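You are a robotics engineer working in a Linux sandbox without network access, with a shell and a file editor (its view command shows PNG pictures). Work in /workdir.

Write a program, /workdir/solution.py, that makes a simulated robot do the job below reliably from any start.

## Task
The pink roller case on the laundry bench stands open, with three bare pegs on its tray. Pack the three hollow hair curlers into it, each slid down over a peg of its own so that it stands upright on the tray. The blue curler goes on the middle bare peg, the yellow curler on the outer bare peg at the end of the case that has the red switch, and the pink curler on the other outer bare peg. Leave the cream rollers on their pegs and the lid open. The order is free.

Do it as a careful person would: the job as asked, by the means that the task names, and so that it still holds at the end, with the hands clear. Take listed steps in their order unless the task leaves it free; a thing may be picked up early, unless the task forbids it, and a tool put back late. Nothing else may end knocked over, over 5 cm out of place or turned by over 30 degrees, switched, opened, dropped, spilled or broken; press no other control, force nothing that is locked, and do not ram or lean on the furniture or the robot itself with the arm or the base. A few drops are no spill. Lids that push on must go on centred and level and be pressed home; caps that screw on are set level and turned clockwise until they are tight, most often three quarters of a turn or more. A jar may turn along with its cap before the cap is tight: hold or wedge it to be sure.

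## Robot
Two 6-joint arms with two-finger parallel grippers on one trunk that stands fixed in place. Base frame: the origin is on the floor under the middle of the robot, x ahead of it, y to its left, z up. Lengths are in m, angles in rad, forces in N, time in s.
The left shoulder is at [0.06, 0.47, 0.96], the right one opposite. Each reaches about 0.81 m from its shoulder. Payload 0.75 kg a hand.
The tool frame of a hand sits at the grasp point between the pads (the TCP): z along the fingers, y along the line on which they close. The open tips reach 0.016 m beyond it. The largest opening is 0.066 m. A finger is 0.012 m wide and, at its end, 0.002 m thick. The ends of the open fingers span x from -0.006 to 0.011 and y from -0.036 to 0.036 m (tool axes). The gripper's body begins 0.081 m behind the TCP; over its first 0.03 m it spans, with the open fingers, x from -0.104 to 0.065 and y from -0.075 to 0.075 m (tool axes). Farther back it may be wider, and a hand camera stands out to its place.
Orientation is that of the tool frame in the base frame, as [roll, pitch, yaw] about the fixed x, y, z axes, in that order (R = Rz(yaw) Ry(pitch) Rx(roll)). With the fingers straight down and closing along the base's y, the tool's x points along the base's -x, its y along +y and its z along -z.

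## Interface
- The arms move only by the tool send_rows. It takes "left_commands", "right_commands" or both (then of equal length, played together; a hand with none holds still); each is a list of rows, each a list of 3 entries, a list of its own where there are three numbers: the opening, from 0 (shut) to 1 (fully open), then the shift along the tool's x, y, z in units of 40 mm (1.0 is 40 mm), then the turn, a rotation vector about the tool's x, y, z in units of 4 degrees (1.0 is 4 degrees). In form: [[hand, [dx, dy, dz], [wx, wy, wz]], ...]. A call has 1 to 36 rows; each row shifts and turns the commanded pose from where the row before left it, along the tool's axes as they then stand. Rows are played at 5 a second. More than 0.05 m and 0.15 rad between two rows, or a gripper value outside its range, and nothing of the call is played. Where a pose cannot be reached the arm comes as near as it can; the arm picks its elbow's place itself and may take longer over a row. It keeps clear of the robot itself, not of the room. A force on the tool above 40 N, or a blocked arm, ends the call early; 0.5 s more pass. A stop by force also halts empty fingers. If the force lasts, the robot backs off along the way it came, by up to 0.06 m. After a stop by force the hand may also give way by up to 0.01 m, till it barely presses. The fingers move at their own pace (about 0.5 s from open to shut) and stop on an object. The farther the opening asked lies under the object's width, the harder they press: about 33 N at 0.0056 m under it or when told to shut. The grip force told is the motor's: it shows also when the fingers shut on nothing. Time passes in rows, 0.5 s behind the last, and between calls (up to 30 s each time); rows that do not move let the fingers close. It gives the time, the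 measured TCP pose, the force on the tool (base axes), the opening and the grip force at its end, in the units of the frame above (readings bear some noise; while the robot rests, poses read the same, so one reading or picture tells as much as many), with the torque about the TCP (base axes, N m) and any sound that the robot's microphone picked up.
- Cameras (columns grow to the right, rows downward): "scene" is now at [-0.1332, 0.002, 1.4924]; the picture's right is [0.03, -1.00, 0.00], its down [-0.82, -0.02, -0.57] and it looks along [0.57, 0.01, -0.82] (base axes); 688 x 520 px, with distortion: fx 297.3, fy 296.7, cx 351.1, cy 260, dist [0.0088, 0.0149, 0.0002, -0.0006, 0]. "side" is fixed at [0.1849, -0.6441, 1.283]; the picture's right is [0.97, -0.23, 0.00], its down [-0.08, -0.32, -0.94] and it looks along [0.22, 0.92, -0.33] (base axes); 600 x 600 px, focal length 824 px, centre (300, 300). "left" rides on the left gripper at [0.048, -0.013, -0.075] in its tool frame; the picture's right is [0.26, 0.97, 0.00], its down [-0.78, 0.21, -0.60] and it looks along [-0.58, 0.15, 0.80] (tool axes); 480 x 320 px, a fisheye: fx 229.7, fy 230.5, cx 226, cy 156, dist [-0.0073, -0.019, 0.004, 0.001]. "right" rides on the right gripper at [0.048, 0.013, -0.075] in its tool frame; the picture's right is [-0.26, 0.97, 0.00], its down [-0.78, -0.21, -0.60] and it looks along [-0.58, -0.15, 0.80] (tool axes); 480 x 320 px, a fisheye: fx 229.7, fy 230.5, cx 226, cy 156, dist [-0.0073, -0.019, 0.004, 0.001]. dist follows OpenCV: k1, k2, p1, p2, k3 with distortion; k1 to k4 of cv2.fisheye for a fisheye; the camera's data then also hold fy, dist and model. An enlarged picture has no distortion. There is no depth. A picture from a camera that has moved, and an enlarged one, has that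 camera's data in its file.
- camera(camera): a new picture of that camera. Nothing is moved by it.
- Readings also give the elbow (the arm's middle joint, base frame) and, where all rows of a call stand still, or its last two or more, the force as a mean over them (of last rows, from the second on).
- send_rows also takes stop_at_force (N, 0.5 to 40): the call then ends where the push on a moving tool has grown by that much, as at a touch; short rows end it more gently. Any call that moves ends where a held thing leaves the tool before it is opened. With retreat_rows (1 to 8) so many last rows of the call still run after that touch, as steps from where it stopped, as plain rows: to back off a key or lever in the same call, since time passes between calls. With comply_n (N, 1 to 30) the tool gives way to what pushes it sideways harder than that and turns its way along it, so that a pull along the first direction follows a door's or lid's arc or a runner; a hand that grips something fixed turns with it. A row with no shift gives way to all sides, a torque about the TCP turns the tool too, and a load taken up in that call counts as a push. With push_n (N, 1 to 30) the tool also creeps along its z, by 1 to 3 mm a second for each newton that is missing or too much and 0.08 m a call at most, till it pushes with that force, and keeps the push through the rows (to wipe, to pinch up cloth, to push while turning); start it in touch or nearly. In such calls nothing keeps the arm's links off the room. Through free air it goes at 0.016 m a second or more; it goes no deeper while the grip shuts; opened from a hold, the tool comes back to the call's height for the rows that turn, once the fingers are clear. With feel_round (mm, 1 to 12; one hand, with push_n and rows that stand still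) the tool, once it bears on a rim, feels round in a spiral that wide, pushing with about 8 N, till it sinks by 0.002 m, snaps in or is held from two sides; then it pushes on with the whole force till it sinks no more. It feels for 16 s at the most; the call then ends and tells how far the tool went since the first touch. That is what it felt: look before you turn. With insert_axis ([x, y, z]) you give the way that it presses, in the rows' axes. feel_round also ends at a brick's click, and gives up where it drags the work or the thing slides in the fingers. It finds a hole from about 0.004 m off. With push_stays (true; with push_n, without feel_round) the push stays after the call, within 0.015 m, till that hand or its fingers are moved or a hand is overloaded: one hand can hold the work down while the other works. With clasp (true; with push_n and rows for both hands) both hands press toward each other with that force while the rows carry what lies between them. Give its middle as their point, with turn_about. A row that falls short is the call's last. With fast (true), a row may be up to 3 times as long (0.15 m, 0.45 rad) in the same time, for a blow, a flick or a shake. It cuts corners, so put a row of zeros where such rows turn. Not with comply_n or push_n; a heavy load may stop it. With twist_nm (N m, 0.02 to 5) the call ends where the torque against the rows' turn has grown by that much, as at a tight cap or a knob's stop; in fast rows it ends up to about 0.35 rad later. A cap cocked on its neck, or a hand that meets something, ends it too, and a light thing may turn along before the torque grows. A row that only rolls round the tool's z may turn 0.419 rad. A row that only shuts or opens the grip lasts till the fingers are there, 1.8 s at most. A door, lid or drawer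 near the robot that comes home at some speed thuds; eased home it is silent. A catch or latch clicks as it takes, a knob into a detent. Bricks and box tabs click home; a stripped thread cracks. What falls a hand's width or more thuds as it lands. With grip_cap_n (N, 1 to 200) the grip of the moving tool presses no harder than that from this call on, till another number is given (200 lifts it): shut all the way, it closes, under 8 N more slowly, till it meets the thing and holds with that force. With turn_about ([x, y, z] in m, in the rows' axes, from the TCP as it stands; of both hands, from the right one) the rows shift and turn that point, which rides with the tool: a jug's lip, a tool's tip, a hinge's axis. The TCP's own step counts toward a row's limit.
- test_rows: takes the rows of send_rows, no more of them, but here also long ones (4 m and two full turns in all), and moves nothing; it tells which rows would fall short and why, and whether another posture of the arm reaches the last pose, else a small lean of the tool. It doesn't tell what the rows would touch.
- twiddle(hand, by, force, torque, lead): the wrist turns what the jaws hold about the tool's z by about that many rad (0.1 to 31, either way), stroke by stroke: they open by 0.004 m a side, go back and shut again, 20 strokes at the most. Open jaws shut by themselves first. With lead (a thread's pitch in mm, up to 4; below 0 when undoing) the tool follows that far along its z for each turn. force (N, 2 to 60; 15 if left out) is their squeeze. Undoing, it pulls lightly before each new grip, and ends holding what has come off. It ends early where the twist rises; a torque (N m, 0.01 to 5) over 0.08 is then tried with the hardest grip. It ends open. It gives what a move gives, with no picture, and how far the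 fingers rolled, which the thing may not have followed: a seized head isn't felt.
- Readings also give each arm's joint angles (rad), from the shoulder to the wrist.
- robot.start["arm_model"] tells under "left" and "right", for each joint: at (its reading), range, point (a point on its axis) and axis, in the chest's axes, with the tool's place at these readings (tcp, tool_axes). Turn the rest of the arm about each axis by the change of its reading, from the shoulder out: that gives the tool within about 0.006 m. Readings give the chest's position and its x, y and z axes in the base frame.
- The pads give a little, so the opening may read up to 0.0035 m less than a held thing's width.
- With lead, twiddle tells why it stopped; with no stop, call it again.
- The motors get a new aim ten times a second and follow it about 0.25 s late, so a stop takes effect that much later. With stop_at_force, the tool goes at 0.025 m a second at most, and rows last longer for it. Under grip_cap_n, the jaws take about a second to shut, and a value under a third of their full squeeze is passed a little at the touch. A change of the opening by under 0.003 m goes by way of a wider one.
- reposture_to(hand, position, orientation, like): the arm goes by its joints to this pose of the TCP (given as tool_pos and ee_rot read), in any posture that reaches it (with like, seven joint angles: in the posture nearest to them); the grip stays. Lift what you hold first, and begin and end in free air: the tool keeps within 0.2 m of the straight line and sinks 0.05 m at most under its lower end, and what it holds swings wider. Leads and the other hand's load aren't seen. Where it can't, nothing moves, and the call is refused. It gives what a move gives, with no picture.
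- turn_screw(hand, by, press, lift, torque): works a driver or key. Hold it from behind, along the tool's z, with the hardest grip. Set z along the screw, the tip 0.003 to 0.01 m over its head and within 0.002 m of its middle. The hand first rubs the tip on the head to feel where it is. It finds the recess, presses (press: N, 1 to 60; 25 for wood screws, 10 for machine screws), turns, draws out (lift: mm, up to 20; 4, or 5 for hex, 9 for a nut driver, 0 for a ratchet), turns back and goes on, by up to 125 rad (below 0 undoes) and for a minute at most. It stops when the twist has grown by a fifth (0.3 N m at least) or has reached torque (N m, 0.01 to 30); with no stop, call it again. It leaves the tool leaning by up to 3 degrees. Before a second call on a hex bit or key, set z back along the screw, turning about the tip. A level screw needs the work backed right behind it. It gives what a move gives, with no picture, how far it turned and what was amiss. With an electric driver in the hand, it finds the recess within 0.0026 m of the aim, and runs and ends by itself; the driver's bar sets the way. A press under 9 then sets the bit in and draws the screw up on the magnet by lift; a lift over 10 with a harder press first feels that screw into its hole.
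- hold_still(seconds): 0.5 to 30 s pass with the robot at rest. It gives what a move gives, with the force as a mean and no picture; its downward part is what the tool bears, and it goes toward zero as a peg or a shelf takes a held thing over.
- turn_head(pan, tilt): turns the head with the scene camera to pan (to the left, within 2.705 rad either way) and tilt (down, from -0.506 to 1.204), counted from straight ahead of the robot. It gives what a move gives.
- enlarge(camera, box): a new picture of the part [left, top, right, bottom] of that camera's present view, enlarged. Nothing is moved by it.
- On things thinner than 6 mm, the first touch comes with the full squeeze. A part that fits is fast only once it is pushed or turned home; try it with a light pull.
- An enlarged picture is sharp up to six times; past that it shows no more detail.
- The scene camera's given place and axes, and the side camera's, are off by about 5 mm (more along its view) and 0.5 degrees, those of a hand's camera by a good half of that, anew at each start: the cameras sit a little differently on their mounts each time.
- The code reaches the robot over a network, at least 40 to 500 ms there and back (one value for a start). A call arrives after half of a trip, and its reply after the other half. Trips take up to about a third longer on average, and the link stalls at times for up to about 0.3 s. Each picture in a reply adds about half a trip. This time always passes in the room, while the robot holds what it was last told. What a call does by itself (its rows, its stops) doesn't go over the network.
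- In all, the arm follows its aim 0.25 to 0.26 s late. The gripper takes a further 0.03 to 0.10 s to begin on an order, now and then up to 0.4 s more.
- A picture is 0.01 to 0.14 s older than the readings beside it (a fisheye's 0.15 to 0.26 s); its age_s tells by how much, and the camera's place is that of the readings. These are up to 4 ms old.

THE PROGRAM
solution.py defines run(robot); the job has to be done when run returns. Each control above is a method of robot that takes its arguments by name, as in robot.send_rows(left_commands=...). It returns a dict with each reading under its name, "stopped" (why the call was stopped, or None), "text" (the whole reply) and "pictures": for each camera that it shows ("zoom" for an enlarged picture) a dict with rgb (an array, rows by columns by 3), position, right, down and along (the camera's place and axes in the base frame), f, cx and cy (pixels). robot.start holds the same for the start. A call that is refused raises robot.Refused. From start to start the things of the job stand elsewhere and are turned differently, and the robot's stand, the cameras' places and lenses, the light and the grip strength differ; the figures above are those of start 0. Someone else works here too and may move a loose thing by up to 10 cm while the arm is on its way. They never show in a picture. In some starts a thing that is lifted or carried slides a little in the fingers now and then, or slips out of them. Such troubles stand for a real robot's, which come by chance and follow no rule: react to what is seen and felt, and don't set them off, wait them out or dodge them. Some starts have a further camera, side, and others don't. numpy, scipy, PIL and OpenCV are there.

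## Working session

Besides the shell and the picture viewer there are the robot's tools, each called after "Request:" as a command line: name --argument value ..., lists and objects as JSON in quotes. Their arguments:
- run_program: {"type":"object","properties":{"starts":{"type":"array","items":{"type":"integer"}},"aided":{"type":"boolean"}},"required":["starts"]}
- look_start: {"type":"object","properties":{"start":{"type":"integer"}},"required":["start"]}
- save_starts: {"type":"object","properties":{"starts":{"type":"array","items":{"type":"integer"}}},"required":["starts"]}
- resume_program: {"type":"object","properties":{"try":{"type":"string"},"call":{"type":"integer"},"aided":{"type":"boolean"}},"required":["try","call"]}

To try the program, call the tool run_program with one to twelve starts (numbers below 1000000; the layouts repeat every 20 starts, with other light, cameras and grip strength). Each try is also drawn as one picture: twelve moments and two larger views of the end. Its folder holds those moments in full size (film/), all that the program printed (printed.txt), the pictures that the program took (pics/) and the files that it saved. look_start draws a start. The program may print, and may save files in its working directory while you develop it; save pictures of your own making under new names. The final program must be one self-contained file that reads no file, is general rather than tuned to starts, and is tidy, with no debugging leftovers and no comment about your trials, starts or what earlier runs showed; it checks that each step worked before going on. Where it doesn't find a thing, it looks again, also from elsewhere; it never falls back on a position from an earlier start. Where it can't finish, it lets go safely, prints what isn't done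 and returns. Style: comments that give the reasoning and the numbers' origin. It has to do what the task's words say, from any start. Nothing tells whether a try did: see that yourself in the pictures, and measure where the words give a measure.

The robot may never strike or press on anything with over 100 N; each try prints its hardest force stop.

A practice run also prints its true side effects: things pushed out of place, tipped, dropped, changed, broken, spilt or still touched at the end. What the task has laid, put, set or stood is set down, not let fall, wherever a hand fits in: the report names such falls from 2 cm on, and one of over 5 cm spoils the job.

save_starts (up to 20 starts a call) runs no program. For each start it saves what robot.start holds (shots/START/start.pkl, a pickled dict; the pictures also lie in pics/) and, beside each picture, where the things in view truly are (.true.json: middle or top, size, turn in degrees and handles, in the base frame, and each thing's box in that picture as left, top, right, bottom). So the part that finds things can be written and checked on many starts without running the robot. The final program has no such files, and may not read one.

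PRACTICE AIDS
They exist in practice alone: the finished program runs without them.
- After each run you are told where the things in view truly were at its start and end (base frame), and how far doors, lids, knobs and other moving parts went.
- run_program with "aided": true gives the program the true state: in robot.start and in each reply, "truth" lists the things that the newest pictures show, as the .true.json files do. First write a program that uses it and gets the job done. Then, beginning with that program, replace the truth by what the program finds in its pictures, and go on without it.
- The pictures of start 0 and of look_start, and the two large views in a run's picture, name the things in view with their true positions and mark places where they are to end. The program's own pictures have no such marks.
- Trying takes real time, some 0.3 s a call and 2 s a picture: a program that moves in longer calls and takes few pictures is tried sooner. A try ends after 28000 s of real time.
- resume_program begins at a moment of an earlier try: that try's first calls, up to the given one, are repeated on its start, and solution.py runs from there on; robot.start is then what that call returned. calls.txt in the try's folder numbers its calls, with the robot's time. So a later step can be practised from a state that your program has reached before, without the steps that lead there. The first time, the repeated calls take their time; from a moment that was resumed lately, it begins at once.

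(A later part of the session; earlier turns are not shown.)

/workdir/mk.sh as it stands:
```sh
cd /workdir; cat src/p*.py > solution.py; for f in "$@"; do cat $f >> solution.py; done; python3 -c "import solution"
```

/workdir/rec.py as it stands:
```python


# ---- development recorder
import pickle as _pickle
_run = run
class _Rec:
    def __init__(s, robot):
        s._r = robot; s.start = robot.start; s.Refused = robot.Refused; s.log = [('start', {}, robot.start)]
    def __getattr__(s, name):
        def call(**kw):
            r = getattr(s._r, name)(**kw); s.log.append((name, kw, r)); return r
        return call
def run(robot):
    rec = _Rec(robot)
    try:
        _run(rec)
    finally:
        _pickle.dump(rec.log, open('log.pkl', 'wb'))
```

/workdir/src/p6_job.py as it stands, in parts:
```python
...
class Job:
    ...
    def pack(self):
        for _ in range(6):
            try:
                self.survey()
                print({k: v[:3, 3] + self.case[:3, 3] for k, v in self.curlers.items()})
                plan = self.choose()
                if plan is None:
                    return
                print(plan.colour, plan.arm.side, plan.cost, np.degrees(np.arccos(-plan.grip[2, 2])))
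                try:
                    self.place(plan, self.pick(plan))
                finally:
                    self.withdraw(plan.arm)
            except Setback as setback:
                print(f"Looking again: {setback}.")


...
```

View /workdir/v/a.png

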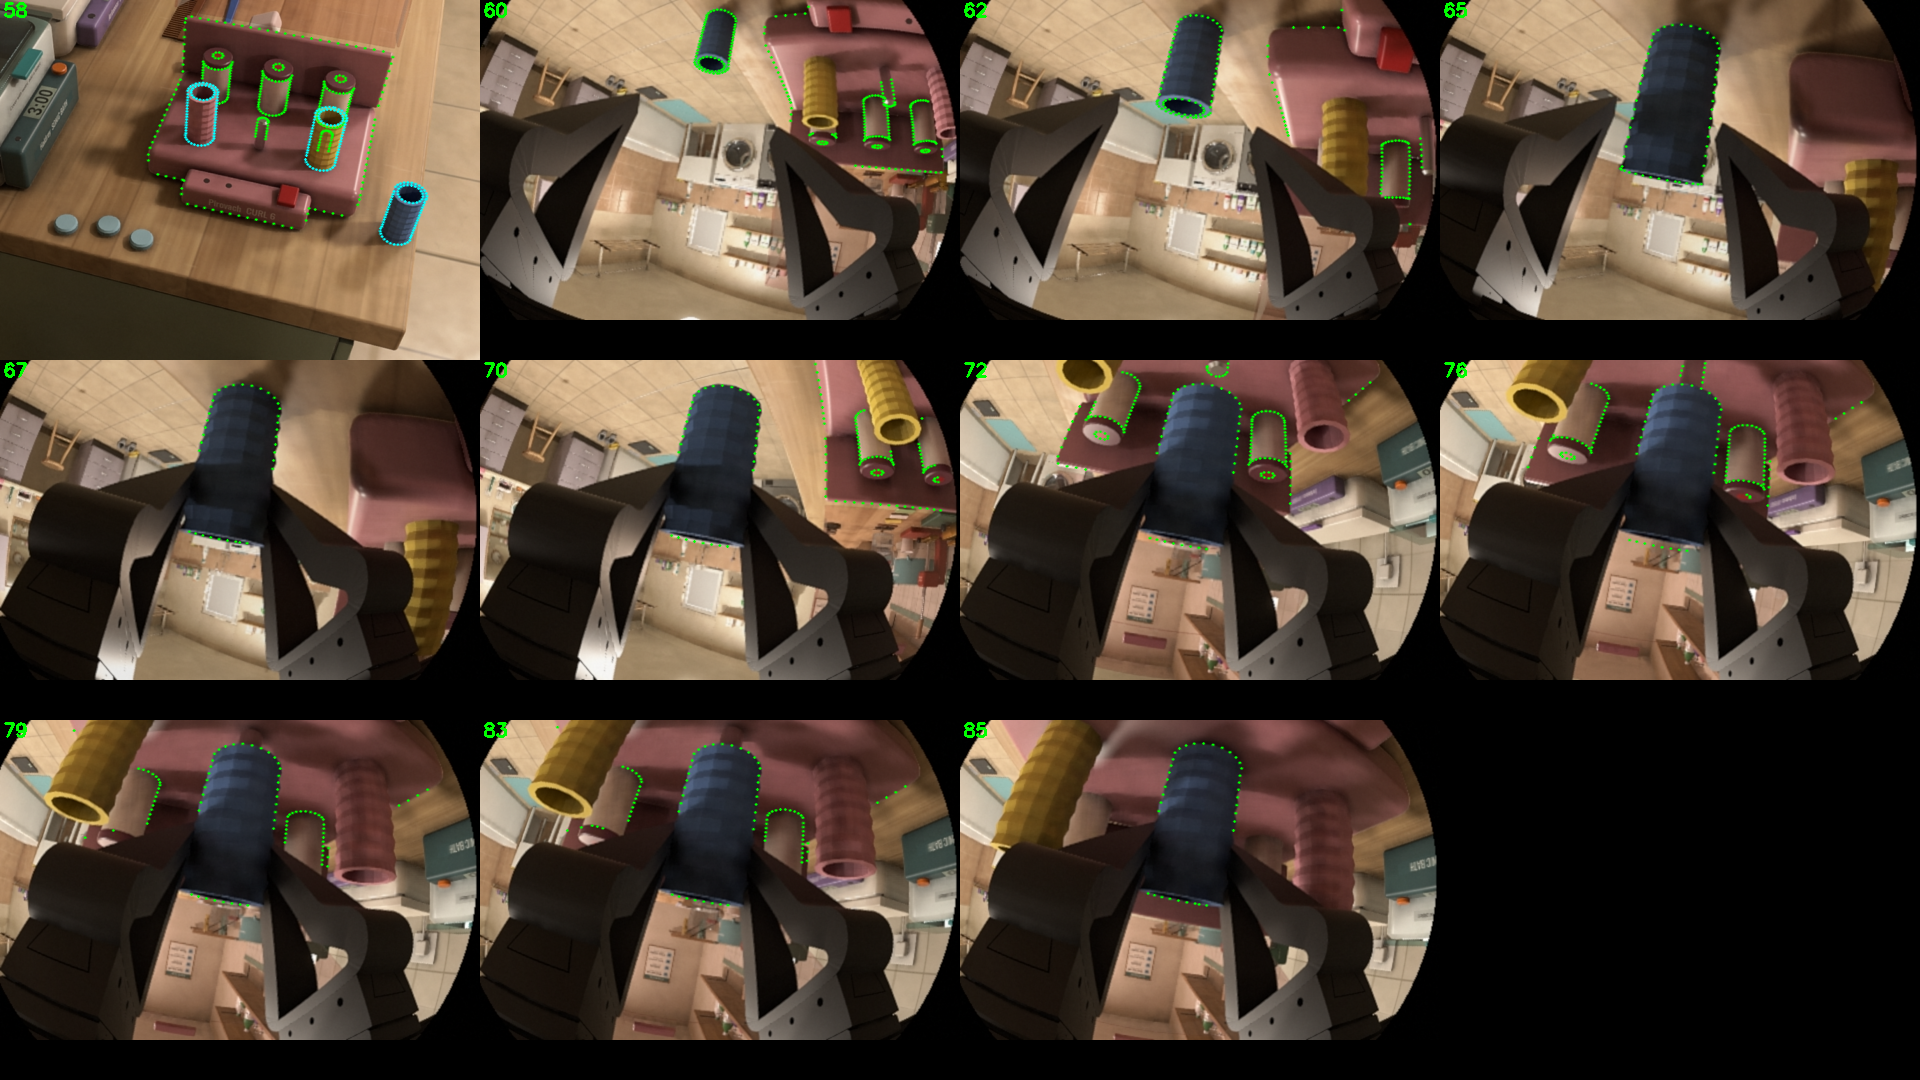

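```bash
cd /workdir && sed -i '/print("miss"/d;/print({k: v/d' src/p6_job.py && sed -i 's/print(plan.colour, plan.arm.side, plan.cost, np.degrees(np.arccos(-plan.grip\[2, 2\])))/print(plan.colour, plan.arm.side, round(plan.cost, 1), round(np.degrees(np.arccos(-plan.grip[2, 2]))), end="; ")/' src/p6_job.py && sh mk.sh rec.py
```

```text
(no output)
```

Request:
run_program --starts '[6,7,8,10,11,12,13,14,15,16,17,18]' --aided true

```text
start 6: the program ran to its end; ended at 176 s after 97 calls; force stops 0; side effects: none; picture: runs/006_start6/film.png
truly, at the start (base frame, m): hair curler middle [0.352, 0.057, 0.891], turned 87.0 degrees; front left roller peg top [0.474, 0.16, 0.9], turned -90.0 degrees; hair curler middle [0.409, -0.067, 0.891], turned 9.0 degrees; front middle roller peg top [0.474, 0.09, 0.9], turned -90.0 degrees; hair curler middle [0.358, -0.055, 0.891], turned 171.0 degrees; front right roller peg top [0.474, 0.02, 0.9], turned -90.0 degrees; ultrasonic cleaning tablet middle [0.332, 0.185, 0.864], turned 180.0 degrees; ultrasonic cleaning tablet middle [0.34, 0.225, 0.864], turned 180.0 degrees; roller set switch middle [0.414, 0.045, 0.894], turned to -0.0 degrees (shut 0.0, open 20.0); ultrasonic cleaning tablet middle [0.328, 0.27, 0.864], turned 180.0 degrees; heated roller set middle [0.494, 0.09, 0.917], turned -90.0 degrees; heated roller middle [0.546, 0.16, 0.929], turned -90.0 degrees; heated roller middle [0.546, 0.09, 0.929], turned -90.0 degrees; heated roller middle [0.546, 0.02, 0.929], turned -90.0 degrees; roller set lid middle [0.618, 0.09, 1.077], turned to 115.0 degrees (shut 0.0, open 115.0); ultrasonic cleaner start button middle [0.51, 0.344, 0.923], slid to -0.0 (shut 0.0, open 0.003)
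truly, at the end (base frame, m): hair curler middle [0.477, 0.16, 0.931], turned 78.0 degrees; front left roller peg top [0.474, 0.16, 0.9], turned -90.0 degrees; hair curler middle [0.474, 0.091, 0.931], turned 23.0 degrees; front middle roller peg top [0.474, 0.09, 0.9], turned -90.0 degrees; hair curler middle [0.474, 0.021, 0.931], turned 172.0 degrees; front right roller peg top [0.474, 0.02, 0.9], turned -90.0 degrees; ultrasonic cleaner lid middle [0.45, 0.428, 0.97], turned to -0.0 degrees (shut 0.0, open 105.0); ultrasonic cleaner middle [0.45, 0.415, 0.912], turned 0.0 degrees; ultrasonic cleaner start button middle [0.51, 0.344, 0.923], slid to -0.0 (shut 0.0, open 0.003); ultrasonic cleaning tablet middle [0.328, 0.27, 0.864], turned 180.0 degrees; ultrasonic cleaning tablet middle [0.34, 0.225, 0.864], turned 180.0 degrees; ultrasonic cleaning tablet middle [0.332, 0.185, 0.864], turned 180.0 degrees; ultrasonic cleaner plug middle [0.41, 0.687, 1.0], turned 0.0 degrees; heated roller middle [0.546, 0.16, 0.929], turned -90.0 degrees; ultrasonic cleaner cord middle [0.418, 0.615, 0.885]; heated roller middle [0.546, 0.09, 0.929], turned -90.0 degrees
truly, parts that move: roller set switch turns from 0 (shut) to 20 (open) degrees: -0 at the start, -0 to -0 on the way, -0 at the end; roller set lid turns from 0 (shut) to 115 (open) degrees: 115 at the start, 115 to 115 on the way, 115 at the end; ultrasonic cleaner start button slides from 0 (shut) to 3 (open) mm: -0 at the start, -0 to -0 on the way, -0 at the end; ultrasonic cleaner lid turns from 0 (shut) to 105 (open) degrees: -0 at the start, -0 to -0 on the way, -0 at the end; peg drawer slides from 0 (shut) to 320 (open) mm: 0 at the start, 0 to 0 on the way, 0 at the end
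yellow left 1.5 35; blue left 1.9 35; pink left 0.8 30; not done []

start 7: the program ran to its end; ended at 175 s after 91 calls; force stops 0; side effects: none; picture: runs/006_start7/film.png
truly, at the start (base frame, m): hair curler middle [0.346, -0.001, 0.891], turned 29.0 degrees; front left roller peg top [0.474, 0.11, 0.9], turned -90.0 degrees; hair curler middle [0.451, -0.114, 0.891], turned -25.0 degrees; front middle roller peg top [0.474, 0.04, 0.9], turned -90.0 degrees; hair curler middle [0.365, -0.084, 0.891], turned 161.0 degrees; front right roller peg top [0.474, -0.03, 0.9], turned -90.0 degrees; ultrasonic cleaning tablet middle [0.332, 0.135, 0.864], turned -180.0 degrees; ultrasonic cleaning tablet middle [0.34, 0.175, 0.864], turned -180.0 degrees; ultrasonic cleaning tablet middle [0.328, 0.22, 0.864], turned -180.0 degrees; roller set switch middle [0.414, -0.005, 0.894], turned to -0.0 degrees (shut 0.0, open 20.0); heated roller middle [0.546, 0.11, 0.929], turned -90.0 degrees; heated roller set middle [0.494, 0.04, 0.917], turned -90.0 degrees; heated roller middle [0.546, 0.04, 0.929], turned -90.0 degrees; heated roller middle [0.546, -0.03, 0.929], turned -90.0 degrees; ultrasonic cleaner start button middle [0.51, 0.294, 0.923], slid to -0.0 (shut 0.0, open 0.003); ultrasonic cleaner lid middle [0.45, 0.378, 0.97], turned to -0.0 degrees (shut 0.0, open 105.0)
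truly, at the end (base frame, m): hair curler middle [0.476, 0.109, 0.931], turned 18.0 degrees; front left roller peg top [0.474, 0.11, 0.9], turned -90.0 degrees; hair curler middle [0.475, 0.04, 0.931], turned -76.0 degrees; front middle roller peg top [0.474, 0.04, 0.9], turned -90.0 degrees; hair curler middle [0.474, -0.03, 0.931], turned 165.0 degrees; front right roller peg top [0.474, -0.03, 0.9], turned -90.0 degrees; ultrasonic cleaner lid middle [0.45, 0.378, 0.97], turned to -0.0 degrees (shut 0.0, open 105.0); ultrasonic cleaner middle [0.45, 0.365, 0.912], turned 0.0 degrees; ultrasonic cleaner start button middle [0.51, 0.294, 0.923], slid to -0.0 (shut 0.0, open 0.003); ultrasonic cleaning tablet middle [0.328, 0.22, 0.864], turned -180.0 degrees; ultrasonic cleaner plug middle [0.41, 0.637, 1.0], turned 0.0 degrees; ultrasonic cleaning tablet middle [0.34, 0.175, 0.864], turned -180.0 degrees; ultrasonic cleaner cord middle [0.418, 0.565, 0.885]; ultrasonic cleaning tablet middle [0.332, 0.135, 0.864], turned -180.0 degrees; heated roller middle [0.546, 0.11, 0.929], turned -90.0 degrees; lens cloth middle [0.587, 0.581, 0.863], its own corners [[0.647, 0.625, 0.864], [0.548, 0.637, 0.864], [0.528, 0.54, 0.864], [0.626, 0.528, 0.863]], 100% lying open
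truly, parts that move: roller set switch turns from 0 (shut) to 20 (open) degrees: -0 at the start, -0 to -0 on the way, -0 at the end; ultrasonic cleaner start button slides from 0 (shut) to 3 (open) mm: -0 at the start, -0 to -0 on the way, -0 at the end; ultrasonic cleaner lid turns from 0 (shut) to 105 (open) degrees: -0 at the start, -0 to -0 on the way, -0 at the end; roller set lid turns from 0 (shut) to 115 (open) degrees: 115 at the start, 115 to 115 on the way, 115 at the end; peg drawer slides from 0 (shut) to 320 (open) mm: 0 at the start, 0 to 0 on the way, 0 at the end
blue right 1.8 40; yellow right 0.9 35; pink left 0.9 30; not done []

start 8: the program ran to its end; ended at 166 s after 93 calls; force stops 0; side effects: none; picture: runs/006_start8/film.png
truly, at the start (base frame, m): hair curler middle [0.345, 0.115, 0.891], turned 172.0 degrees; front left roller peg top [0.474, 0.21, 0.9], turned -90.0 degrees; hair curler middle [0.458, -0.029, 0.891], turned 166.0 degrees; front middle roller peg top [0.474, 0.14, 0.9], turned -90.0 degrees; hair curler middle [0.346, 0.031, 0.891], turned 70.0 degrees; front right roller peg top [0.474, 0.07, 0.9], turned -90.0 degrees; ultrasonic cleaning tablet middle [0.332, 0.235, 0.864], turned 180.0 degrees; ultrasonic cleaning tablet middle [0.34, 0.275, 0.864], turned 180.0 degrees; ultrasonic cleaning tablet middle [0.328, 0.32, 0.864], turned 180.0 degrees; roller set switch middle [0.414, 0.095, 0.894], turned to -0.0 degrees (shut 0.0, open 20.0); heated roller middle [0.546, 0.21, 0.929], turned -90.0 degrees; ultrasonic cleaner start button middle [0.51, 0.394, 0.923], slid to -0.0 (shut 0.0, open 0.003); heated roller middle [0.546, 0.14, 0.929], turned -90.0 degrees; heated roller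 set middle [0.494, 0.14, 0.917], turned -90.0 degrees; ultrasonic cleaner lid middle [0.45, 0.478, 0.97], turned to -0.0 degrees (shut 0.0, open 105.0); roller set lid middle [0.618, 0.14, 1.077], turned to 115.0 degrees (shut 0.0, open 115.0)
truly, at the end (base frame, m): hair curler middle [0.475, 0.211, 0.931], turned -146.0 degrees; front left roller peg top [0.474, 0.21, 0.9], turned -90.0 degrees; hair curler middle [0.472, 0.14, 0.931], turned -162.0 degrees; front middle roller peg top [0.474, 0.14, 0.9], turned -90.0 degrees; hair curler middle [0.476, 0.071, 0.931], turned 120.0 degrees; front right roller peg top [0.474, 0.07, 0.9], turned -90.0 degrees; ultrasonic cleaner lid middle [0.45, 0.478, 0.97], turned to -0.0 degrees (shut 0.0, open 105.0); ultrasonic cleaning tablet middle [0.328, 0.32, 0.864], turned 180.0 degrees; ultrasonic cleaner start button middle [0.51, 0.394, 0.923], slid to -0.0 (shut 0.0, open 0.003); ultrasonic cleaner middle [0.45, 0.465, 0.912], turned 0.0 degrees; ultrasonic cleaning tablet middle [0.34, 0.275, 0.864], turned 180.0 degrees; ultrasonic cleaning tablet middle [0.332, 0.235, 0.864], turned 180.0 degrees; heated roller middle [0.546, 0.21, 0.929], turned -90.0 degrees; roller set switch middle [0.414, 0.095, 0.894], turned to -0.0 degrees (shut 0.0, open 20.0); heated roller middle [0.546, 0.14, 0.929], turned -90.0 degrees; roller set lid middle [0.618, 0.14, 1.077], turned to 115.0 degrees (shut 0.0, open 115.0)
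truly, parts that move: roller set switch turns from 0 (shut) to 20 (open) degrees: -0 at the start, -0 to -0 on the way, -0 at the end; ultrasonic cleaner start button slides from 0 (shut) to 3 (open) mm: -0 at the start, -0 to -0 on the way, -0 at the end; ultrasonic cleaner lid turns from 0 (shut) to 105 (open) degrees: -0 at the start, -0 to -0 on the way, -0 at the end; roller set lid turns from 0 (shut) to 115 (open) degrees: 115 at the start, 115 to 115 on the way, 115 at the end; peg drawer slides from 0 (shut) to 320 (open) mm: 0 at the start, 0 to 0 on the way, 0 at the end
blue left 1.6 35; pink left 0.7 30; yellow left 1.3 30; not done []

start 10: the program ran to its end; ended at 161 s after 96 calls; force stops 0; side effects: none; picture: runs/006_start10/film.png
truly, at the start (base frame, m): hair curler middle [0.345, 0.0, 0.891], turned 67.0 degrees; front left roller peg top [0.474, 0.16, 0.9], turned -90.0 degrees; hair curler middle [0.41, -0.069, 0.891], turned -58.0 degrees; front middle roller peg top [0.474, 0.09, 0.9], turned -90.0 degrees; hair curler middle [0.35, -0.06, 0.891], turned 180.0 degrees; front right roller peg top [0.474, 0.02, 0.9], turned -90.0 degrees; ultrasonic cleaning tablet middle [0.332, 0.185, 0.864], turned 180.0 degrees; roller set switch middle [0.414, 0.045, 0.894], turned to -0.0 degrees (shut 0.0, open 20.0); ultrasonic cleaning tablet middle [0.34, 0.225, 0.864], turned 180.0 degrees; ultrasonic cleaning tablet middle [0.328, 0.27, 0.864], turned 180.0 degrees; heated roller set middle [0.494, 0.09, 0.917], turned -90.0 degrees; heated roller middle [0.546, 0.09, 0.929], turned -90.0 degrees; heated roller middle [0.546, 0.16, 0.929], turned -90.0 degrees; heated roller middle [0.546, 0.02, 0.929],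 turned -90.0 degrees; roller set lid middle [0.618, 0.09, 1.077], turned to 115.0 degrees (shut 0.0, open 115.0); ultrasonic cleaner start button middle [0.51, 0.344, 0.923], slid to -0.0 (shut 0.0, open 0.003)
truly, at the end (base frame, m): hair curler middle [0.474, 0.16, 0.931], turned 81.0 degrees; front left roller peg top [0.474, 0.16, 0.9], turned -90.0 degrees; hair curler middle [0.473, 0.091, 0.931], turned -3.0 degrees; front middle roller peg top [0.474, 0.09, 0.9], turned -90.0 degrees; hair curler middle [0.474, 0.019, 0.931], turned -149.0 degrees; front right roller peg top [0.474, 0.02, 0.9], turned -90.0 degrees; ultrasonic cleaner lid middle [0.45, 0.428, 0.97], turned to -0.0 degrees (shut 0.0, open 105.0); ultrasonic cleaner middle [0.45, 0.415, 0.912], turned 0.0 degrees; ultrasonic cleaner start button middle [0.51, 0.344, 0.923], slid to -0.0 (shut 0.0, open 0.003); ultrasonic cleaning tablet middle [0.328, 0.27, 0.864], turned 180.0 degrees; ultrasonic cleaning tablet middle [0.34, 0.225, 0.864], turned 180.0 degrees; ultrasonic cleaning tablet middle [0.332, 0.185, 0.864], turned 180.0 degrees; ultrasonic cleaner plug middle [0.41, 0.687, 1.0], turned 0.0 degrees; heated roller middle [0.546, 0.16, 0.929], turned -90.0 degrees; ultrasonic cleaner cord middle [0.418, 0.615, 0.885]; heated roller middle [0.546, 0.09, 0.929], turned -90.0 degrees
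truly, parts that move: roller set switch turns from 0 (shut) to 20 (open) degrees: -0 at the start, -0 to -0 on the way, -0 at the end; roller set lid turns from 0 (shut) to 115 (open) degrees: 115 at the start, 115 to 115 on the way, 115 at the end; ultrasonic cleaner start button slides from 0 (shut) to 3 (open) mm: -0 at the start, -0 to -0 on the way, -0 at the end; ultrasonic cleaner lid turns from 0 (shut) to 105 (open) degrees: -0 at the start, -0 to -0 on the way, -0 at the end; peg drawer slides from 0 (shut) to 320 (open) mm: 0 at the start, 0 to 0 on the way, 0 at the end
pink left 0.8 30; yellow right 1.3 35; blue left 2.4 40; not done []

start 11: the program ran to its end; ended at 157 s after 98 calls; force stops 0; side effects: none; picture: runs/006_start11/film.png
truly, at the start (base frame, m): hair curler middle [0.351, 0.065, 0.891], turned 153.0 degrees; front left roller peg top [0.474, 0.21, 0.9], turned -90.0 degrees; hair curler middle [0.412, -0.024, 0.891], turned -12.0 degrees; front middle roller peg top [0.474, 0.14, 0.9], turned -90.0 degrees; hair curler middle [0.344, -0.015, 0.891], turned -133.0 degrees; front right roller peg top [0.474, 0.07, 0.9], turned -90.0 degrees; ultrasonic cleaning tablet middle [0.332, 0.235, 0.864], turned 180.0 degrees; roller set switch middle [0.414, 0.095, 0.894], turned to -0.0 degrees (shut 0.0, open 20.0); ultrasonic cleaning tablet middle [0.34, 0.275, 0.864], turned 180.0 degrees; ultrasonic cleaning tablet middle [0.328, 0.32, 0.864], turned 180.0 degrees; heated roller middle [0.546, 0.21, 0.929], turned -90.0 degrees; heated roller set middle [0.494, 0.14, 0.917], turned -90.0 degrees; heated roller middle [0.546, 0.14, 0.929], turned -90.0 degrees; heated roller middle [0.546, 0.07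, 0.929], turned -90.0 degrees; roller set lid middle [0.618, 0.14, 1.077], turned to 115.0 degrees (shut 0.0, open 115.0); ultrasonic cleaner start button middle [0.51, 0.394, 0.923], slid to -0.0 (shut 0.0, open 0.003)
truly, at the end (base frame, m): hair curler middle [0.477, 0.209, 0.931], turned 139.0 degrees; front left roller peg top [0.474, 0.21, 0.9], turned -90.0 degrees; hair curler middle [0.475, 0.14, 0.931], turned -2.0 degrees; front middle roller peg top [0.474, 0.14, 0.9], turned -90.0 degrees; hair curler middle [0.475, 0.07, 0.931], turned -102.0 degrees; front right roller peg top [0.474, 0.07, 0.9], turned -90.0 degrees; ultrasonic cleaner lid middle [0.45, 0.478, 0.97], turned to -0.0 degrees (shut 0.0, open 105.0); ultrasonic cleaning tablet middle [0.328, 0.32, 0.864], turned 180.0 degrees; ultrasonic cleaning tablet middle [0.34, 0.275, 0.864], turned 180.0 degrees; ultrasonic cleaner start button middle [0.51, 0.394, 0.923], slid to -0.0 (shut 0.0, open 0.003); ultrasonic cleaner middle [0.45, 0.465, 0.912], turned 0.0 degrees; ultrasonic cleaning tablet middle [0.332, 0.235, 0.864], turned 180.0 degrees; heated roller middle [0.546, 0.21, 0.929], turned -90.0 degrees; roller set switch middle [0.414, 0.095, 0.894], turned to -0.0 degrees (shut 0.0, open 20.0); heated roller middle [0.546, 0.14, 0.929], turned -90.0 degrees; roller set lid middle [0.618, 0.14, 1.077], turned to 115.0 degrees (shut 0.0, open 115.0)
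truly, parts that move: roller set switch turns from 0 (shut) to 20 (open) degrees: -0 at the start, -0 to -0 on the way, -0 at the end; roller set lid turns from 0 (shut) to 115 (open) degrees: 115 at the start, 115 to 115 on the way, 115 at the end; ultrasonic cleaner start button slides from 0 (shut) to 3 (open) mm: -0 at the start, -0 to -0 on the way, -0 at the end; ultrasonic cleaner lid turns from 0 (shut) to 105 (open) degrees: -0 at the start, -0 to -0 on the way, -0 at the end; peg drawer slides from 0 (shut) to 320 (open) mm: 0 at the start, 0 to 0 on the way, 0 at the end
yellow left 1.2 30; blue left 1.4 30; pink left 0.8 30; not done []

start 12: the program ran to its end; ended at 151 s after 90 calls; force stops 0; side effects: none; picture: runs/006_start12/film.png
truly, at the start (base frame, m): hair curler middle [0.411, 0.053, 0.891], turned 85.0 degrees; front left roller peg top [0.524, 0.21, 0.9], turned -90.0 degrees; hair curler middle [0.481, -0.027, 0.891], turned -150.0 degrees; front middle roller peg top [0.524, 0.14, 0.9], turned -90.0 degrees; hair curler middle [0.414, 0.001, 0.891], turned -170.0 degrees; front right roller peg top [0.524, 0.07, 0.9], turned -90.0 degrees; ultrasonic cleaning tablet middle [0.382, 0.235, 0.864], turned -180.0 degrees; ultrasonic cleaning tablet middle [0.39, 0.275, 0.864], turned -180.0 degrees; ultrasonic cleaning tablet middle [0.378, 0.32, 0.864], turned -180.0 degrees; roller set switch middle [0.464, 0.095, 0.894], turned to -0.0 degrees (shut 0.0, open 20.0); heated roller middle [0.596, 0.21, 0.929], turned -90.0 degrees; heated roller set middle [0.544, 0.14, 0.917], turned -90.0 degrees; ultrasonic cleaner lid middle [0.5, 0.478, 0.97], turned to -0.0 degrees (shut 0.0, open 105.0); heated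 roller middle [0.596, 0.14, 0.929], turned -90.0 degrees; ultrasonic cleaner start button middle [0.56, 0.394, 0.923], slid to -0.0 (shut 0.0, open 0.003); ultrasonic cleaner middle [0.5, 0.465, 0.912], turned 0.0 degrees
truly, at the end (base frame, m): hair curler middle [0.523, 0.21, 0.931], turned 105.0 degrees; front left roller peg top [0.524, 0.21, 0.9], turned -90.0 degrees; hair curler middle [0.524, 0.141, 0.931], turned -120.0 degrees; front middle roller peg top [0.524, 0.14, 0.9], turned -90.0 degrees; hair curler middle [0.523, 0.07, 0.931], turned -159.0 degrees; front right roller peg top [0.524, 0.07, 0.9], turned -90.0 degrees; ultrasonic cleaner lid middle [0.5, 0.478, 0.97], turned to -0.0 degrees (shut 0.0, open 105.0); ultrasonic cleaning tablet middle [0.378, 0.32, 0.864], turned -180.0 degrees; ultrasonic cleaning tablet middle [0.39, 0.275, 0.864], turned -180.0 degrees; ultrasonic cleaning tablet middle [0.382, 0.235, 0.864], turned -180.0 degrees; ultrasonic cleaner middle [0.5, 0.465, 0.912], turned 0.0 degrees; ultrasonic cleaner start button middle [0.56, 0.394, 0.923], slid to -0.0 (shut 0.0, open 0.003); heated roller middle [0.596, 0.21, 0.929], turned -90.0 degrees; roller set switch middle [0.464, 0.095, 0.894], turned to -0.0 degrees (shut 0.0, open 20.0); heated roller middle [0.596, 0.14, 0.929], turned -90.0 degrees; heated roller set middle [0.544, 0.14, 0.917], turned -90.0 degrees
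truly, parts that move: roller set switch turns from 0 (shut) to 20 (open) degrees: -0 at the start, -0 to -0 on the way, -0 at the end; ultrasonic cleaner lid turns from 0 (shut) to 105 (open) degrees: -0 at the start, -0 to -0 on the way, -0 at the end; ultrasonic cleaner start button slides from 0 (shut) to 3 (open) mm: -0 at the start, -0 to -0 on the way, -0 at the end; roller set lid turns from 0 (shut) to 115 (open) degrees: 115 at the start, 115 to 115 on the way, 115 at the end; peg drawer slides from 0 (shut) to 320 (open) mm: 0 at the start, 0 to 0 on the way, 0 at the end
pink left 1.2 30; yellow left 1.0 35; blue left 2.5 40; not done []

start 13: the program ran to its end; ended at 193 s after 110 calls; force stops 0; side effects: none; picture: runs/006_start13/film.png
truly, at the start (base frame, m): hair curler middle [0.342, 0.054, 0.891], turned 40.0 degrees; front left roller peg top [0.474, 0.16, 0.9], turned -90.0 degrees; hair curler middle [0.451, -0.072, 0.891], turned 67.0 degrees; front middle roller peg top [0.474, 0.09, 0.9], turned -90.0 degrees; hair curler middle [0.387, -0.067, 0.891], turned -72.0 degrees; front right roller peg top [0.474, 0.02, 0.9], turned -90.0 degrees; ultrasonic cleaning tablet middle [0.332, 0.185, 0.864], turned -180.0 degrees; ultrasonic cleaning tablet middle [0.34, 0.225, 0.864], turned -180.0 degrees; ultrasonic cleaning tablet middle [0.328, 0.27, 0.864], turned -180.0 degrees; roller set switch middle [0.414, 0.045, 0.894], turned to -0.0 degrees (shut 0.0, open 20.0); heated roller middle [0.546, 0.16, 0.929], turned -90.0 degrees; heated roller set middle [0.494, 0.09, 0.917], turned -90.0 degrees; heated roller middle [0.546, 0.09, 0.929], turned -90.0 degrees; ultrasonic cleaner start button middle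 [0.51, 0.344, 0.923], slid to -0.0 (shut 0.0, open 0.003); heated roller middle [0.546, 0.02, 0.929], turned -90.0 degrees; roller set lid middle [0.618, 0.09, 1.077], turned to 115.0 degrees (shut 0.0, open 115.0)
truly, at the end (base frame, m): hair curler middle [0.478, 0.159, 0.931], turned 50.0 degrees; front left roller peg top [0.474, 0.16, 0.9], turned -90.0 degrees; hair curler middle [0.475, 0.091, 0.931], turned -12.0 degrees; front middle roller peg top [0.474, 0.09, 0.9], turned -90.0 degrees; hair curler middle [0.476, 0.02, 0.931], turned -79.0 degrees; front right roller peg top [0.474, 0.02, 0.9], turned -90.0 degrees; ultrasonic cleaner lid middle [0.45, 0.428, 0.97], turned to -0.0 degrees (shut 0.0, open 105.0); ultrasonic cleaner middle [0.45, 0.415, 0.912], turned 0.0 degrees; ultrasonic cleaner start button middle [0.51, 0.344, 0.923], slid to -0.0 (shut 0.0, open 0.003); ultrasonic cleaning tablet middle [0.328, 0.27, 0.864], turned -180.0 degrees; ultrasonic cleaning tablet middle [0.34, 0.225, 0.864], turned -180.0 degrees; ultrasonic cleaning tablet middle [0.332, 0.185, 0.864], turned -180.0 degrees; ultrasonic cleaner plug middle [0.41, 0.687, 1.0], turned 0.0 degrees; heated roller middle [0.546, 0.16, 0.929], turned -90.0 degrees; ultrasonic cleaner cord middle [0.418, 0.615, 0.885]; heated roller middle [0.546, 0.09, 0.929], turned -90.0 degrees
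truly, parts that move: roller set switch turns from 0 (shut) to 20 (open) degrees: -0 at the start, -0 to -0 on the way, -0 at the end; ultrasonic cleaner start button slides from 0 (shut) to 3 (open) mm: -0 at the start, -0 to -0 on the way, -0 at the end; roller set lid turns from 0 (shut) to 115 (open) degrees: 115 at the start, 115 to 115 on the way, 115 at the end; ultrasonic cleaner lid turns from 0 (shut) to 105 (open) degrees: -0 at the start, -0 to -0 on the way, -0 at the end; peg drawer slides from 0 (shut) to 320 (open) mm: 0 at the start, 0 to 0 on the way, 0 at the end
blue right 3.8 50; yellow right 1.3 40; pink left 0.7 30; not done []

start 14: the program ran to its end; ended at 157 s after 88 calls; force stops 0; side effects: none; picture: runs/006_start14/film.png
truly, at the start (base frame, m): hair curler middle [0.352, 0.058, 0.891], turned 126.0 degrees; front left roller peg top [0.474, 0.16, 0.9], turned -90.0 degrees; hair curler middle [0.456, -0.066, 0.891], turned -116.0 degrees; front middle roller peg top [0.474, 0.09, 0.9], turned -90.0 degrees; hair curler middle [0.342, -0.077, 0.891], turned 99.0 degrees; front right roller peg top [0.474, 0.02, 0.9], turned -90.0 degrees; ultrasonic cleaning tablet middle [0.34, 0.225, 0.864], turned -180.0 degrees; ultrasonic cleaning tablet middle [0.332, 0.185, 0.864], turned -180.0 degrees; ultrasonic cleaning tablet middle [0.328, 0.27, 0.864], turned -180.0 degrees; heated roller middle [0.546, 0.16, 0.929], turned -90.0 degrees; ultrasonic cleaner start button middle [0.51, 0.344, 0.923], slid to -0.0 (shut 0.0, open 0.003); roller set switch middle [0.414, 0.045, 0.894], turned to -0.0 degrees (shut 0.0, open 20.0); ultrasonic cleaner lid middle [0.45, 0.428, 0.97], turned to -0.0 degrees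 (shut 0.0, open 105.0); heated roller middle [0.546, 0.09, 0.929], turned -90.0 degrees; heated roller set middle [0.494, 0.09, 0.917], turned -90.0 degrees; ultrasonic cleaner middle [0.45, 0.415, 0.912], turned 0.0 degrees
truly, at the end (base frame, m): hair curler middle [0.477, 0.159, 0.931], turned 116.0 degrees; front left roller peg top [0.474, 0.16, 0.9], turned -90.0 degrees; hair curler middle [0.476, 0.091, 0.931], turned -136.0 degrees; front middle roller peg top [0.474, 0.09, 0.9], turned -90.0 degrees; hair curler middle [0.474, 0.02, 0.931], turned 101.0 degrees; front right roller peg top [0.474, 0.02, 0.9], turned -90.0 degrees; ultrasonic cleaner lid middle [0.45, 0.428, 0.97], turned to -0.0 degrees (shut 0.0, open 105.0); ultrasonic cleaner middle [0.45, 0.415, 0.912], turned 0.0 degrees; ultrasonic cleaner start button middle [0.51, 0.344, 0.923], slid to -0.0 (shut 0.0, open 0.003); ultrasonic cleaning tablet middle [0.328, 0.27, 0.864], turned -180.0 degrees; ultrasonic cleaning tablet middle [0.34, 0.225, 0.864], turned -180.0 degrees; ultrasonic cleaning tablet middle [0.332, 0.185, 0.864], turned -180.0 degrees; heated roller middle [0.546, 0.16, 0.929], turned -90.0 degrees; ultrasonic cleaner plug middle [0.41, 0.687, 1.0], turned 0.0 degrees; ultrasonic cleaner cord middle [0.418, 0.615, 0.885]; heated roller middle [0.546, 0.09, 0.929], turned -90.0 degrees
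truly, parts that move: ultrasonic cleaner start button slides from 0 (shut) to 3 (open) mm: -0 at the start, -0 to -0 on the way, -0 at the end; roller set switch turns from 0 (shut) to 20 (open) degrees: -0 at the start, -0 to -0 on the way, -0 at the end; ultrasonic cleaner lid turns from 0 (shut) to 105 (open) degrees: -0 at the start, -0 to -0 on the way, -0 at the end; roller set lid turns from 0 (shut) to 115 (open) degrees: 115 at the start, 115 to 115 on the way, 115 at the end; peg drawer slides from 0 (shut) to 320 (open) mm: 0 at the start, 0 to 0 on the way, 0 at the end
blue right 2.5 45; yellow right 1.2 35; pink left 0.9 30; not done []

start 15: the program ran to its end; ended at 189 s after 102 calls; force stops 0; side effects: none; picture: runs/006_start15/film.png
truly, at the start (base frame, m): hair curler middle [0.362, 0.065, 0.891], turned 158.0 degrees; front left roller peg top [0.474, 0.16, 0.9], turned -90.0 degrees; hair curler middle [0.432, -0.071, 0.891], turned -124.0 degrees; front middle roller peg top [0.474, 0.09, 0.9], turned -90.0 degrees; hair curler middle [0.357, -0.02, 0.891], turned 76.0 degrees; front right roller peg top [0.474, 0.02, 0.9], turned -90.0 degrees; ultrasonic cleaning tablet middle [0.332, 0.185, 0.864], turned -180.0 degrees; ultrasonic cleaning tablet middle [0.34, 0.225, 0.864], turned -180.0 degrees; roller set switch middle [0.414, 0.045, 0.894], turned to -0.0 degrees (shut 0.0, open 20.0); ultrasonic cleaning tablet middle [0.328, 0.27, 0.864], turned -180.0 degrees; heated roller set middle [0.494, 0.09, 0.917], turned -90.0 degrees; heated roller middle [0.546, 0.16, 0.929], turned -90.0 degrees; heated roller middle [0.546, 0.09, 0.929], turned -90.0 degrees; heated roller middle [0.546, 0.02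, 0.929], turned -90.0 degrees; roller set lid middle [0.618, 0.09, 1.077], turned to 115.0 degrees (shut 0.0, open 115.0); ultrasonic cleaner start button middle [0.51, 0.344, 0.923], slid to -0.0 (shut 0.0, open 0.003)
truly, at the end (base frame, m): hair curler middle [0.476, 0.159, 0.931], turned 135.0 degrees; front left roller peg top [0.474, 0.16, 0.9], turned -90.0 degrees; hair curler middle [0.474, 0.091, 0.931], turned -133.0 degrees; front middle roller peg top [0.474, 0.09, 0.9], turned -90.0 degrees; hair curler middle [0.478, 0.022, 0.931], turned 77.0 degrees; front right roller peg top [0.474, 0.02, 0.9], turned -90.0 degrees; ultrasonic cleaner lid middle [0.45, 0.428, 0.97], turned to -0.0 degrees (shut 0.0, open 105.0); ultrasonic cleaner middle [0.45, 0.415, 0.912], turned 0.0 degrees; ultrasonic cleaner start button middle [0.51, 0.344, 0.923], slid to -0.0 (shut 0.0, open 0.003); ultrasonic cleaning tablet middle [0.328, 0.27, 0.864], turned -180.0 degrees; ultrasonic cleaning tablet middle [0.34, 0.225, 0.864], turned -180.0 degrees; ultrasonic cleaning tablet middle [0.332, 0.185, 0.864], turned -180.0 degrees; ultrasonic cleaner plug middle [0.41, 0.687, 1.0], turned 0.0 degrees; heated roller middle [0.546, 0.16, 0.929], turned -90.0 degrees; ultrasonic cleaner cord middle [0.418, 0.615, 0.885]; heated roller middle [0.546, 0.09, 0.929], turned -90.0 degrees
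truly, parts that move: roller set switch turns from 0 (shut) to 20 (open) degrees: -0 at the start, -0 to -0 on the way, -0 at the end; roller set lid turns from 0 (shut) to 115 (open) degrees: 115 at the start, 115 to 115 on the way, 115 at the end; ultrasonic cleaner start button slides from 0 (shut) to 3 (open) mm: -0 at the start, -0 to -0 on the way, -0 at the end; ultrasonic cleaner lid turns from 0 (shut) to 105 (open) degrees: -0 at the start, -0 to -0 on the way, -0 at the end; peg drawer slides from 0 (shut) to 320 (open) mm: 0 at the start, 0 to 0 on the way, 0 at the end
blue right 2.4 45; yellow right 1.3 40; pink left 1.0 30; not done []

start 16: the program ran to its end; ended at 226 s after 110 calls; force stops 0; side effects: none; picture: runs/006_start16/film.png
truly, at the start (base frame, m): hair curler middle [0.354, -0.004, 0.891], turned 45.0 degrees; front left roller peg top [0.474, 0.11, 0.9], turned -90.0 degrees; hair curler middle [0.435, -0.13, 0.891], turned 71.0 degrees; front middle roller peg top [0.474, 0.04, 0.9], turned -90.0 degrees; hair curler middle [0.345, -0.121, 0.891], turned 40.0 degrees; front right roller peg top [0.474, -0.03, 0.9], turned -90.0 degrees; ultrasonic cleaning tablet middle [0.332, 0.135, 0.864], turned 180.0 degrees; ultrasonic cleaning tablet middle [0.34, 0.175, 0.864], turned 180.0 degrees; roller set switch middle [0.414, -0.005, 0.894], turned to -0.0 degrees (shut 0.0, open 20.0); ultrasonic cleaning tablet middle [0.328, 0.22, 0.864], turned 180.0 degrees; heated roller set middle [0.494, 0.04, 0.917], turned -90.0 degrees; heated roller middle [0.546, 0.11, 0.929], turned -90.0 degrees; heated roller middle [0.546, 0.04, 0.929], turned -90.0 degrees; heated roller middle [0.546, -0.03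, 0.929], turned -90.0 degrees; roller set lid middle [0.618, 0.04, 1.077], turned to 115.0 degrees (shut 0.0, open 115.0); ultrasonic cleaner start button middle [0.51, 0.294, 0.923], slid to -0.0 (shut 0.0, open 0.003)
truly, at the end (base frame, m): hair curler middle [0.477, 0.109, 0.931], turned 16.0 degrees; front left roller peg top [0.474, 0.11, 0.9], turned -90.0 degrees; hair curler middle [0.475, 0.04, 0.931], turned 50.0 degrees; front middle roller peg top [0.474, 0.04, 0.9], turned -90.0 degrees; hair curler middle [0.476, -0.031, 0.931], turned 41.0 degrees; front right roller peg top [0.474, -0.03, 0.9], turned -90.0 degrees; ultrasonic cleaner lid middle [0.45, 0.378, 0.97], turned to -0.0 degrees (shut 0.0, open 105.0); ultrasonic cleaner middle [0.45, 0.365, 0.912], turned 0.0 degrees; ultrasonic cleaner start button middle [0.51, 0.294, 0.923], slid to -0.0 (shut 0.0, open 0.003); ultrasonic cleaning tablet middle [0.328, 0.22, 0.864], turned 180.0 degrees; ultrasonic cleaner plug middle [0.41, 0.637, 1.0], turned 0.0 degrees; ultrasonic cleaning tablet middle [0.34, 0.175, 0.864], turned 180.0 degrees; ultrasonic cleaner cord middle [0.418, 0.565, 0.885]; ultrasonic cleaning tablet middle [0.332, 0.135, 0.864], turned 180.0 degrees; heated roller middle [0.546, 0.11, 0.929], turned -90.0 degrees; lens cloth middle [0.587, 0.581, 0.863], its own corners [[0.647, 0.624, 0.864], [0.548, 0.637, 0.864], [0.528, 0.54, 0.864], [0.627, 0.527, 0.863]], 100% lying open
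truly, parts that move: roller set switch turns from 0 (shut) to 20 (open) degrees: -0 at the start, -0 to -0 on the way, -0 at the end; roller set lid turns from 0 (shut) to 115 (open) degrees: 115 at the start, 115 to 115 on the way, 115 at the end; ultrasonic cleaner start button slides from 0 (shut) to 3 (open) mm: -0 at the start, -0 to -0 on the way, -0 at the end; ultrasonic cleaner lid turns from 0 (shut) to 105 (open) degrees: -0 at the start, -0 to -0 on the way, -0 at the end; peg drawer slides from 0 (shut) to 320 (open) mm: 0 at the start, 0 to 0 on the way, 0 at the end
blue right 1.8 40; yellow right 0.9 35; pink left 1.0 30; not done []

start 17: the program ran to its end; ended at 221 s after 109 calls; force stops 0; side effects: none; picture: runs/006_start17/film.png
truly, at the start (base frame, m): hair curler middle [0.36, 0.009, 0.891], turned -4.0 degrees; front left roller peg top [0.474, 0.16, 0.9], turned -90.0 degrees; hair curler middle [0.455, -0.072, 0.891], turned -104.0 degrees; front middle roller peg top [0.474, 0.09, 0.9], turned -90.0 degrees; hair curler middle [0.359, -0.053, 0.891], turned -126.0 degrees; front right roller peg top [0.474, 0.02, 0.9], turned -90.0 degrees; roller set switch middle [0.414, 0.045, 0.894], turned to -0.0 degrees (shut 0.0, open 20.0); ultrasonic cleaning tablet middle [0.332, 0.185, 0.864], turned 180.0 degrees; ultrasonic cleaning tablet middle [0.34, 0.225, 0.864], turned 180.0 degrees; ultrasonic cleaning tablet middle [0.328, 0.27, 0.864], turned 180.0 degrees; heated roller set middle [0.494, 0.09, 0.917], turned -90.0 degrees; heated roller middle [0.546, 0.09, 0.929], turned -90.0 degrees; heated roller middle [0.546, 0.16, 0.929], turned -90.0 degrees; heated roller middle [0.546, 0.02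, 0.929], turned -90.0 degrees; roller set lid middle [0.618, 0.09, 1.077], turned to 115.0 degrees (shut 0.0, open 115.0); ultrasonic cleaner start button middle [0.51, 0.344, 0.923], slid to -0.0 (shut 0.0, open 0.003)
truly, at the end (base frame, m): hair curler middle [0.476, 0.158, 0.931], turned -44.0 degrees; front left roller peg top [0.474, 0.16, 0.9], turned -90.0 degrees; hair curler middle [0.474, 0.091, 0.931], turned -133.0 degrees; front middle roller peg top [0.474, 0.09, 0.9], turned -90.0 degrees; hair curler middle [0.476, 0.019, 0.931], turned -132.0 degrees; front right roller peg top [0.474, 0.02, 0.9], turned -90.0 degrees; ultrasonic cleaner lid middle [0.45, 0.428, 0.97], turned to -0.0 degrees (shut 0.0, open 105.0); ultrasonic cleaner middle [0.45, 0.415, 0.912], turned 0.0 degrees; ultrasonic cleaner start button middle [0.51, 0.344, 0.923], slid to -0.0 (shut 0.0, open 0.003); ultrasonic cleaning tablet middle [0.328, 0.27, 0.864], turned 180.0 degrees; ultrasonic cleaning tablet middle [0.34, 0.225, 0.864], turned 180.0 degrees; ultrasonic cleaning tablet middle [0.332, 0.185, 0.864], turned 180.0 degrees; heated roller middle [0.546, 0.16, 0.929], turned -90.0 degrees; ultrasonic cleaner plug middle [0.41, 0.687, 1.0], turned 0.0 degrees; ultrasonic cleaner cord middle [0.418, 0.615, 0.885]; heated roller middle [0.546, 0.09, 0.929], turned -90.0 degrees
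truly, parts that move: roller set switch turns from 0 (shut) to 20 (open) degrees: -0 at the start, -0 to -0 on the way, -0 at the end; roller set lid turns from 0 (shut) to 115 (open) degrees: 115 at the start, 115 to 115 on the way, 115 at the end; ultrasonic cleaner start button slides from 0 (shut) to 3 (open) mm: -0 at the start, -0 to -0 on the way, -0 at the end; ultrasonic cleaner lid turns from 0 (shut) to 105 (open) degrees: -0 at the start, -0 to -0 on the way, -0 at the end; peg drawer slides from 0 (shut) to 320 (open) mm: 0 at the start, 0 to 0 on the way, 0 at the end
blue right 2.7 45; yellow right 1.2 35; pink left 1.1 30; not done []

start 18: the program ran to its end; ended at 161 s after 86 calls; force stops 0; side effects: none; picture: runs/006_start18/film.png
truly, at the start (base frame, m): hair curler middle [0.352, 0.086, 0.891], turned -74.0 degrees; front left roller peg top [0.474, 0.21, 0.9], turned -90.0 degrees; hair curler middle [0.432, -0.02, 0.891], turned -68.0 degrees; front middle roller peg top [0.474, 0.14, 0.9], turned -90.0 degrees; hair curler middle [0.363, -0.03, 0.891], turned -72.0 degrees; front right roller peg top [0.474, 0.07, 0.9], turned -90.0 degrees; ultrasonic cleaning tablet middle [0.332, 0.235, 0.864], turned 180.0 degrees; ultrasonic cleaning tablet middle [0.34, 0.275, 0.864], turned 180.0 degrees; ultrasonic cleaning tablet middle [0.328, 0.32, 0.864], turned 180.0 degrees; roller set switch middle [0.414, 0.095, 0.894], turned to -0.0 degrees (shut 0.0, open 20.0); heated roller middle [0.546, 0.21, 0.929], turned -90.0 degrees; heated roller middle [0.546, 0.14, 0.929], turned -90.0 degrees; heated roller set middle [0.494, 0.14, 0.917], turned -90.0 degrees; ultrasonic cleaner start button middle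 [0.51, 0.394, 0.923], slid to -0.0 (shut 0.0, open 0.003); roller set lid middle [0.618, 0.14, 1.077], turned to 115.0 degrees (shut 0.0, open 115.0); heated roller middle [0.546, 0.07, 0.929], turned -90.0 degrees
truly, at the end (base frame, m): hair curler middle [0.475, 0.21, 0.931], turned -89.0 degrees; front left roller peg top [0.474, 0.21, 0.9], turned -90.0 degrees; hair curler middle [0.474, 0.14, 0.931], turned -37.0 degrees; front middle roller peg top [0.474, 0.14, 0.9], turned -90.0 degrees; hair curler middle [0.477, 0.072, 0.931], turned 3.0 degrees; front right roller peg top [0.474, 0.07, 0.9], turned -90.0 degrees; ultrasonic cleaner lid middle [0.45, 0.478, 0.97], turned to -0.0 degrees (shut 0.0, open 105.0); ultrasonic cleaning tablet middle [0.328, 0.32, 0.864], turned 180.0 degrees; ultrasonic cleaner start button middle [0.51, 0.394, 0.923], slid to -0.0 (shut 0.0, open 0.003); ultrasonic cleaning tablet middle [0.34, 0.275, 0.864], turned 180.0 degrees; ultrasonic cleaner middle [0.45, 0.465, 0.912], turned 0.0 degrees; ultrasonic cleaning tablet middle [0.332, 0.235, 0.864], turned 180.0 degrees; heated roller middle [0.546, 0.21, 0.929], turned -90.0 degrees; roller set switch middle [0.414, 0.095, 0.894], turned to -0.0 degrees (shut 0.0, open 20.0); heated roller middle [0.546, 0.14, 0.929], turned -90.0 degrees; roller set lid middle [0.618, 0.14, 1.077], turned to 115.0 degrees (shut 0.0, open 115.0)
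truly, parts that move: roller set switch turns from 0 (shut) to 20 (open) degrees: -0 at the start, -0 to -0 on the way, -0 at the end; ultrasonic cleaner start button slides from 0 (shut) to 3 (open) mm: -0 at the start, -0 to -0 on the way, -0 at the end; roller set lid turns from 0 (shut) to 115 (open) degrees: 115 at the start, 115 to 115 on the way, 115 at the end; ultrasonic cleaner lid turns from 0 (shut) to 105 (open) degrees: -0 at the start, -0 to -0 on the way, -0 at the end; peg drawer slides from 0 (shut) to 320 (open) mm: 0 at the start, 0 to 0 on the way, 0 at the end
blue left 1.7 35; pink left 0.8 30; yellow left 1.4 35; not done []
```

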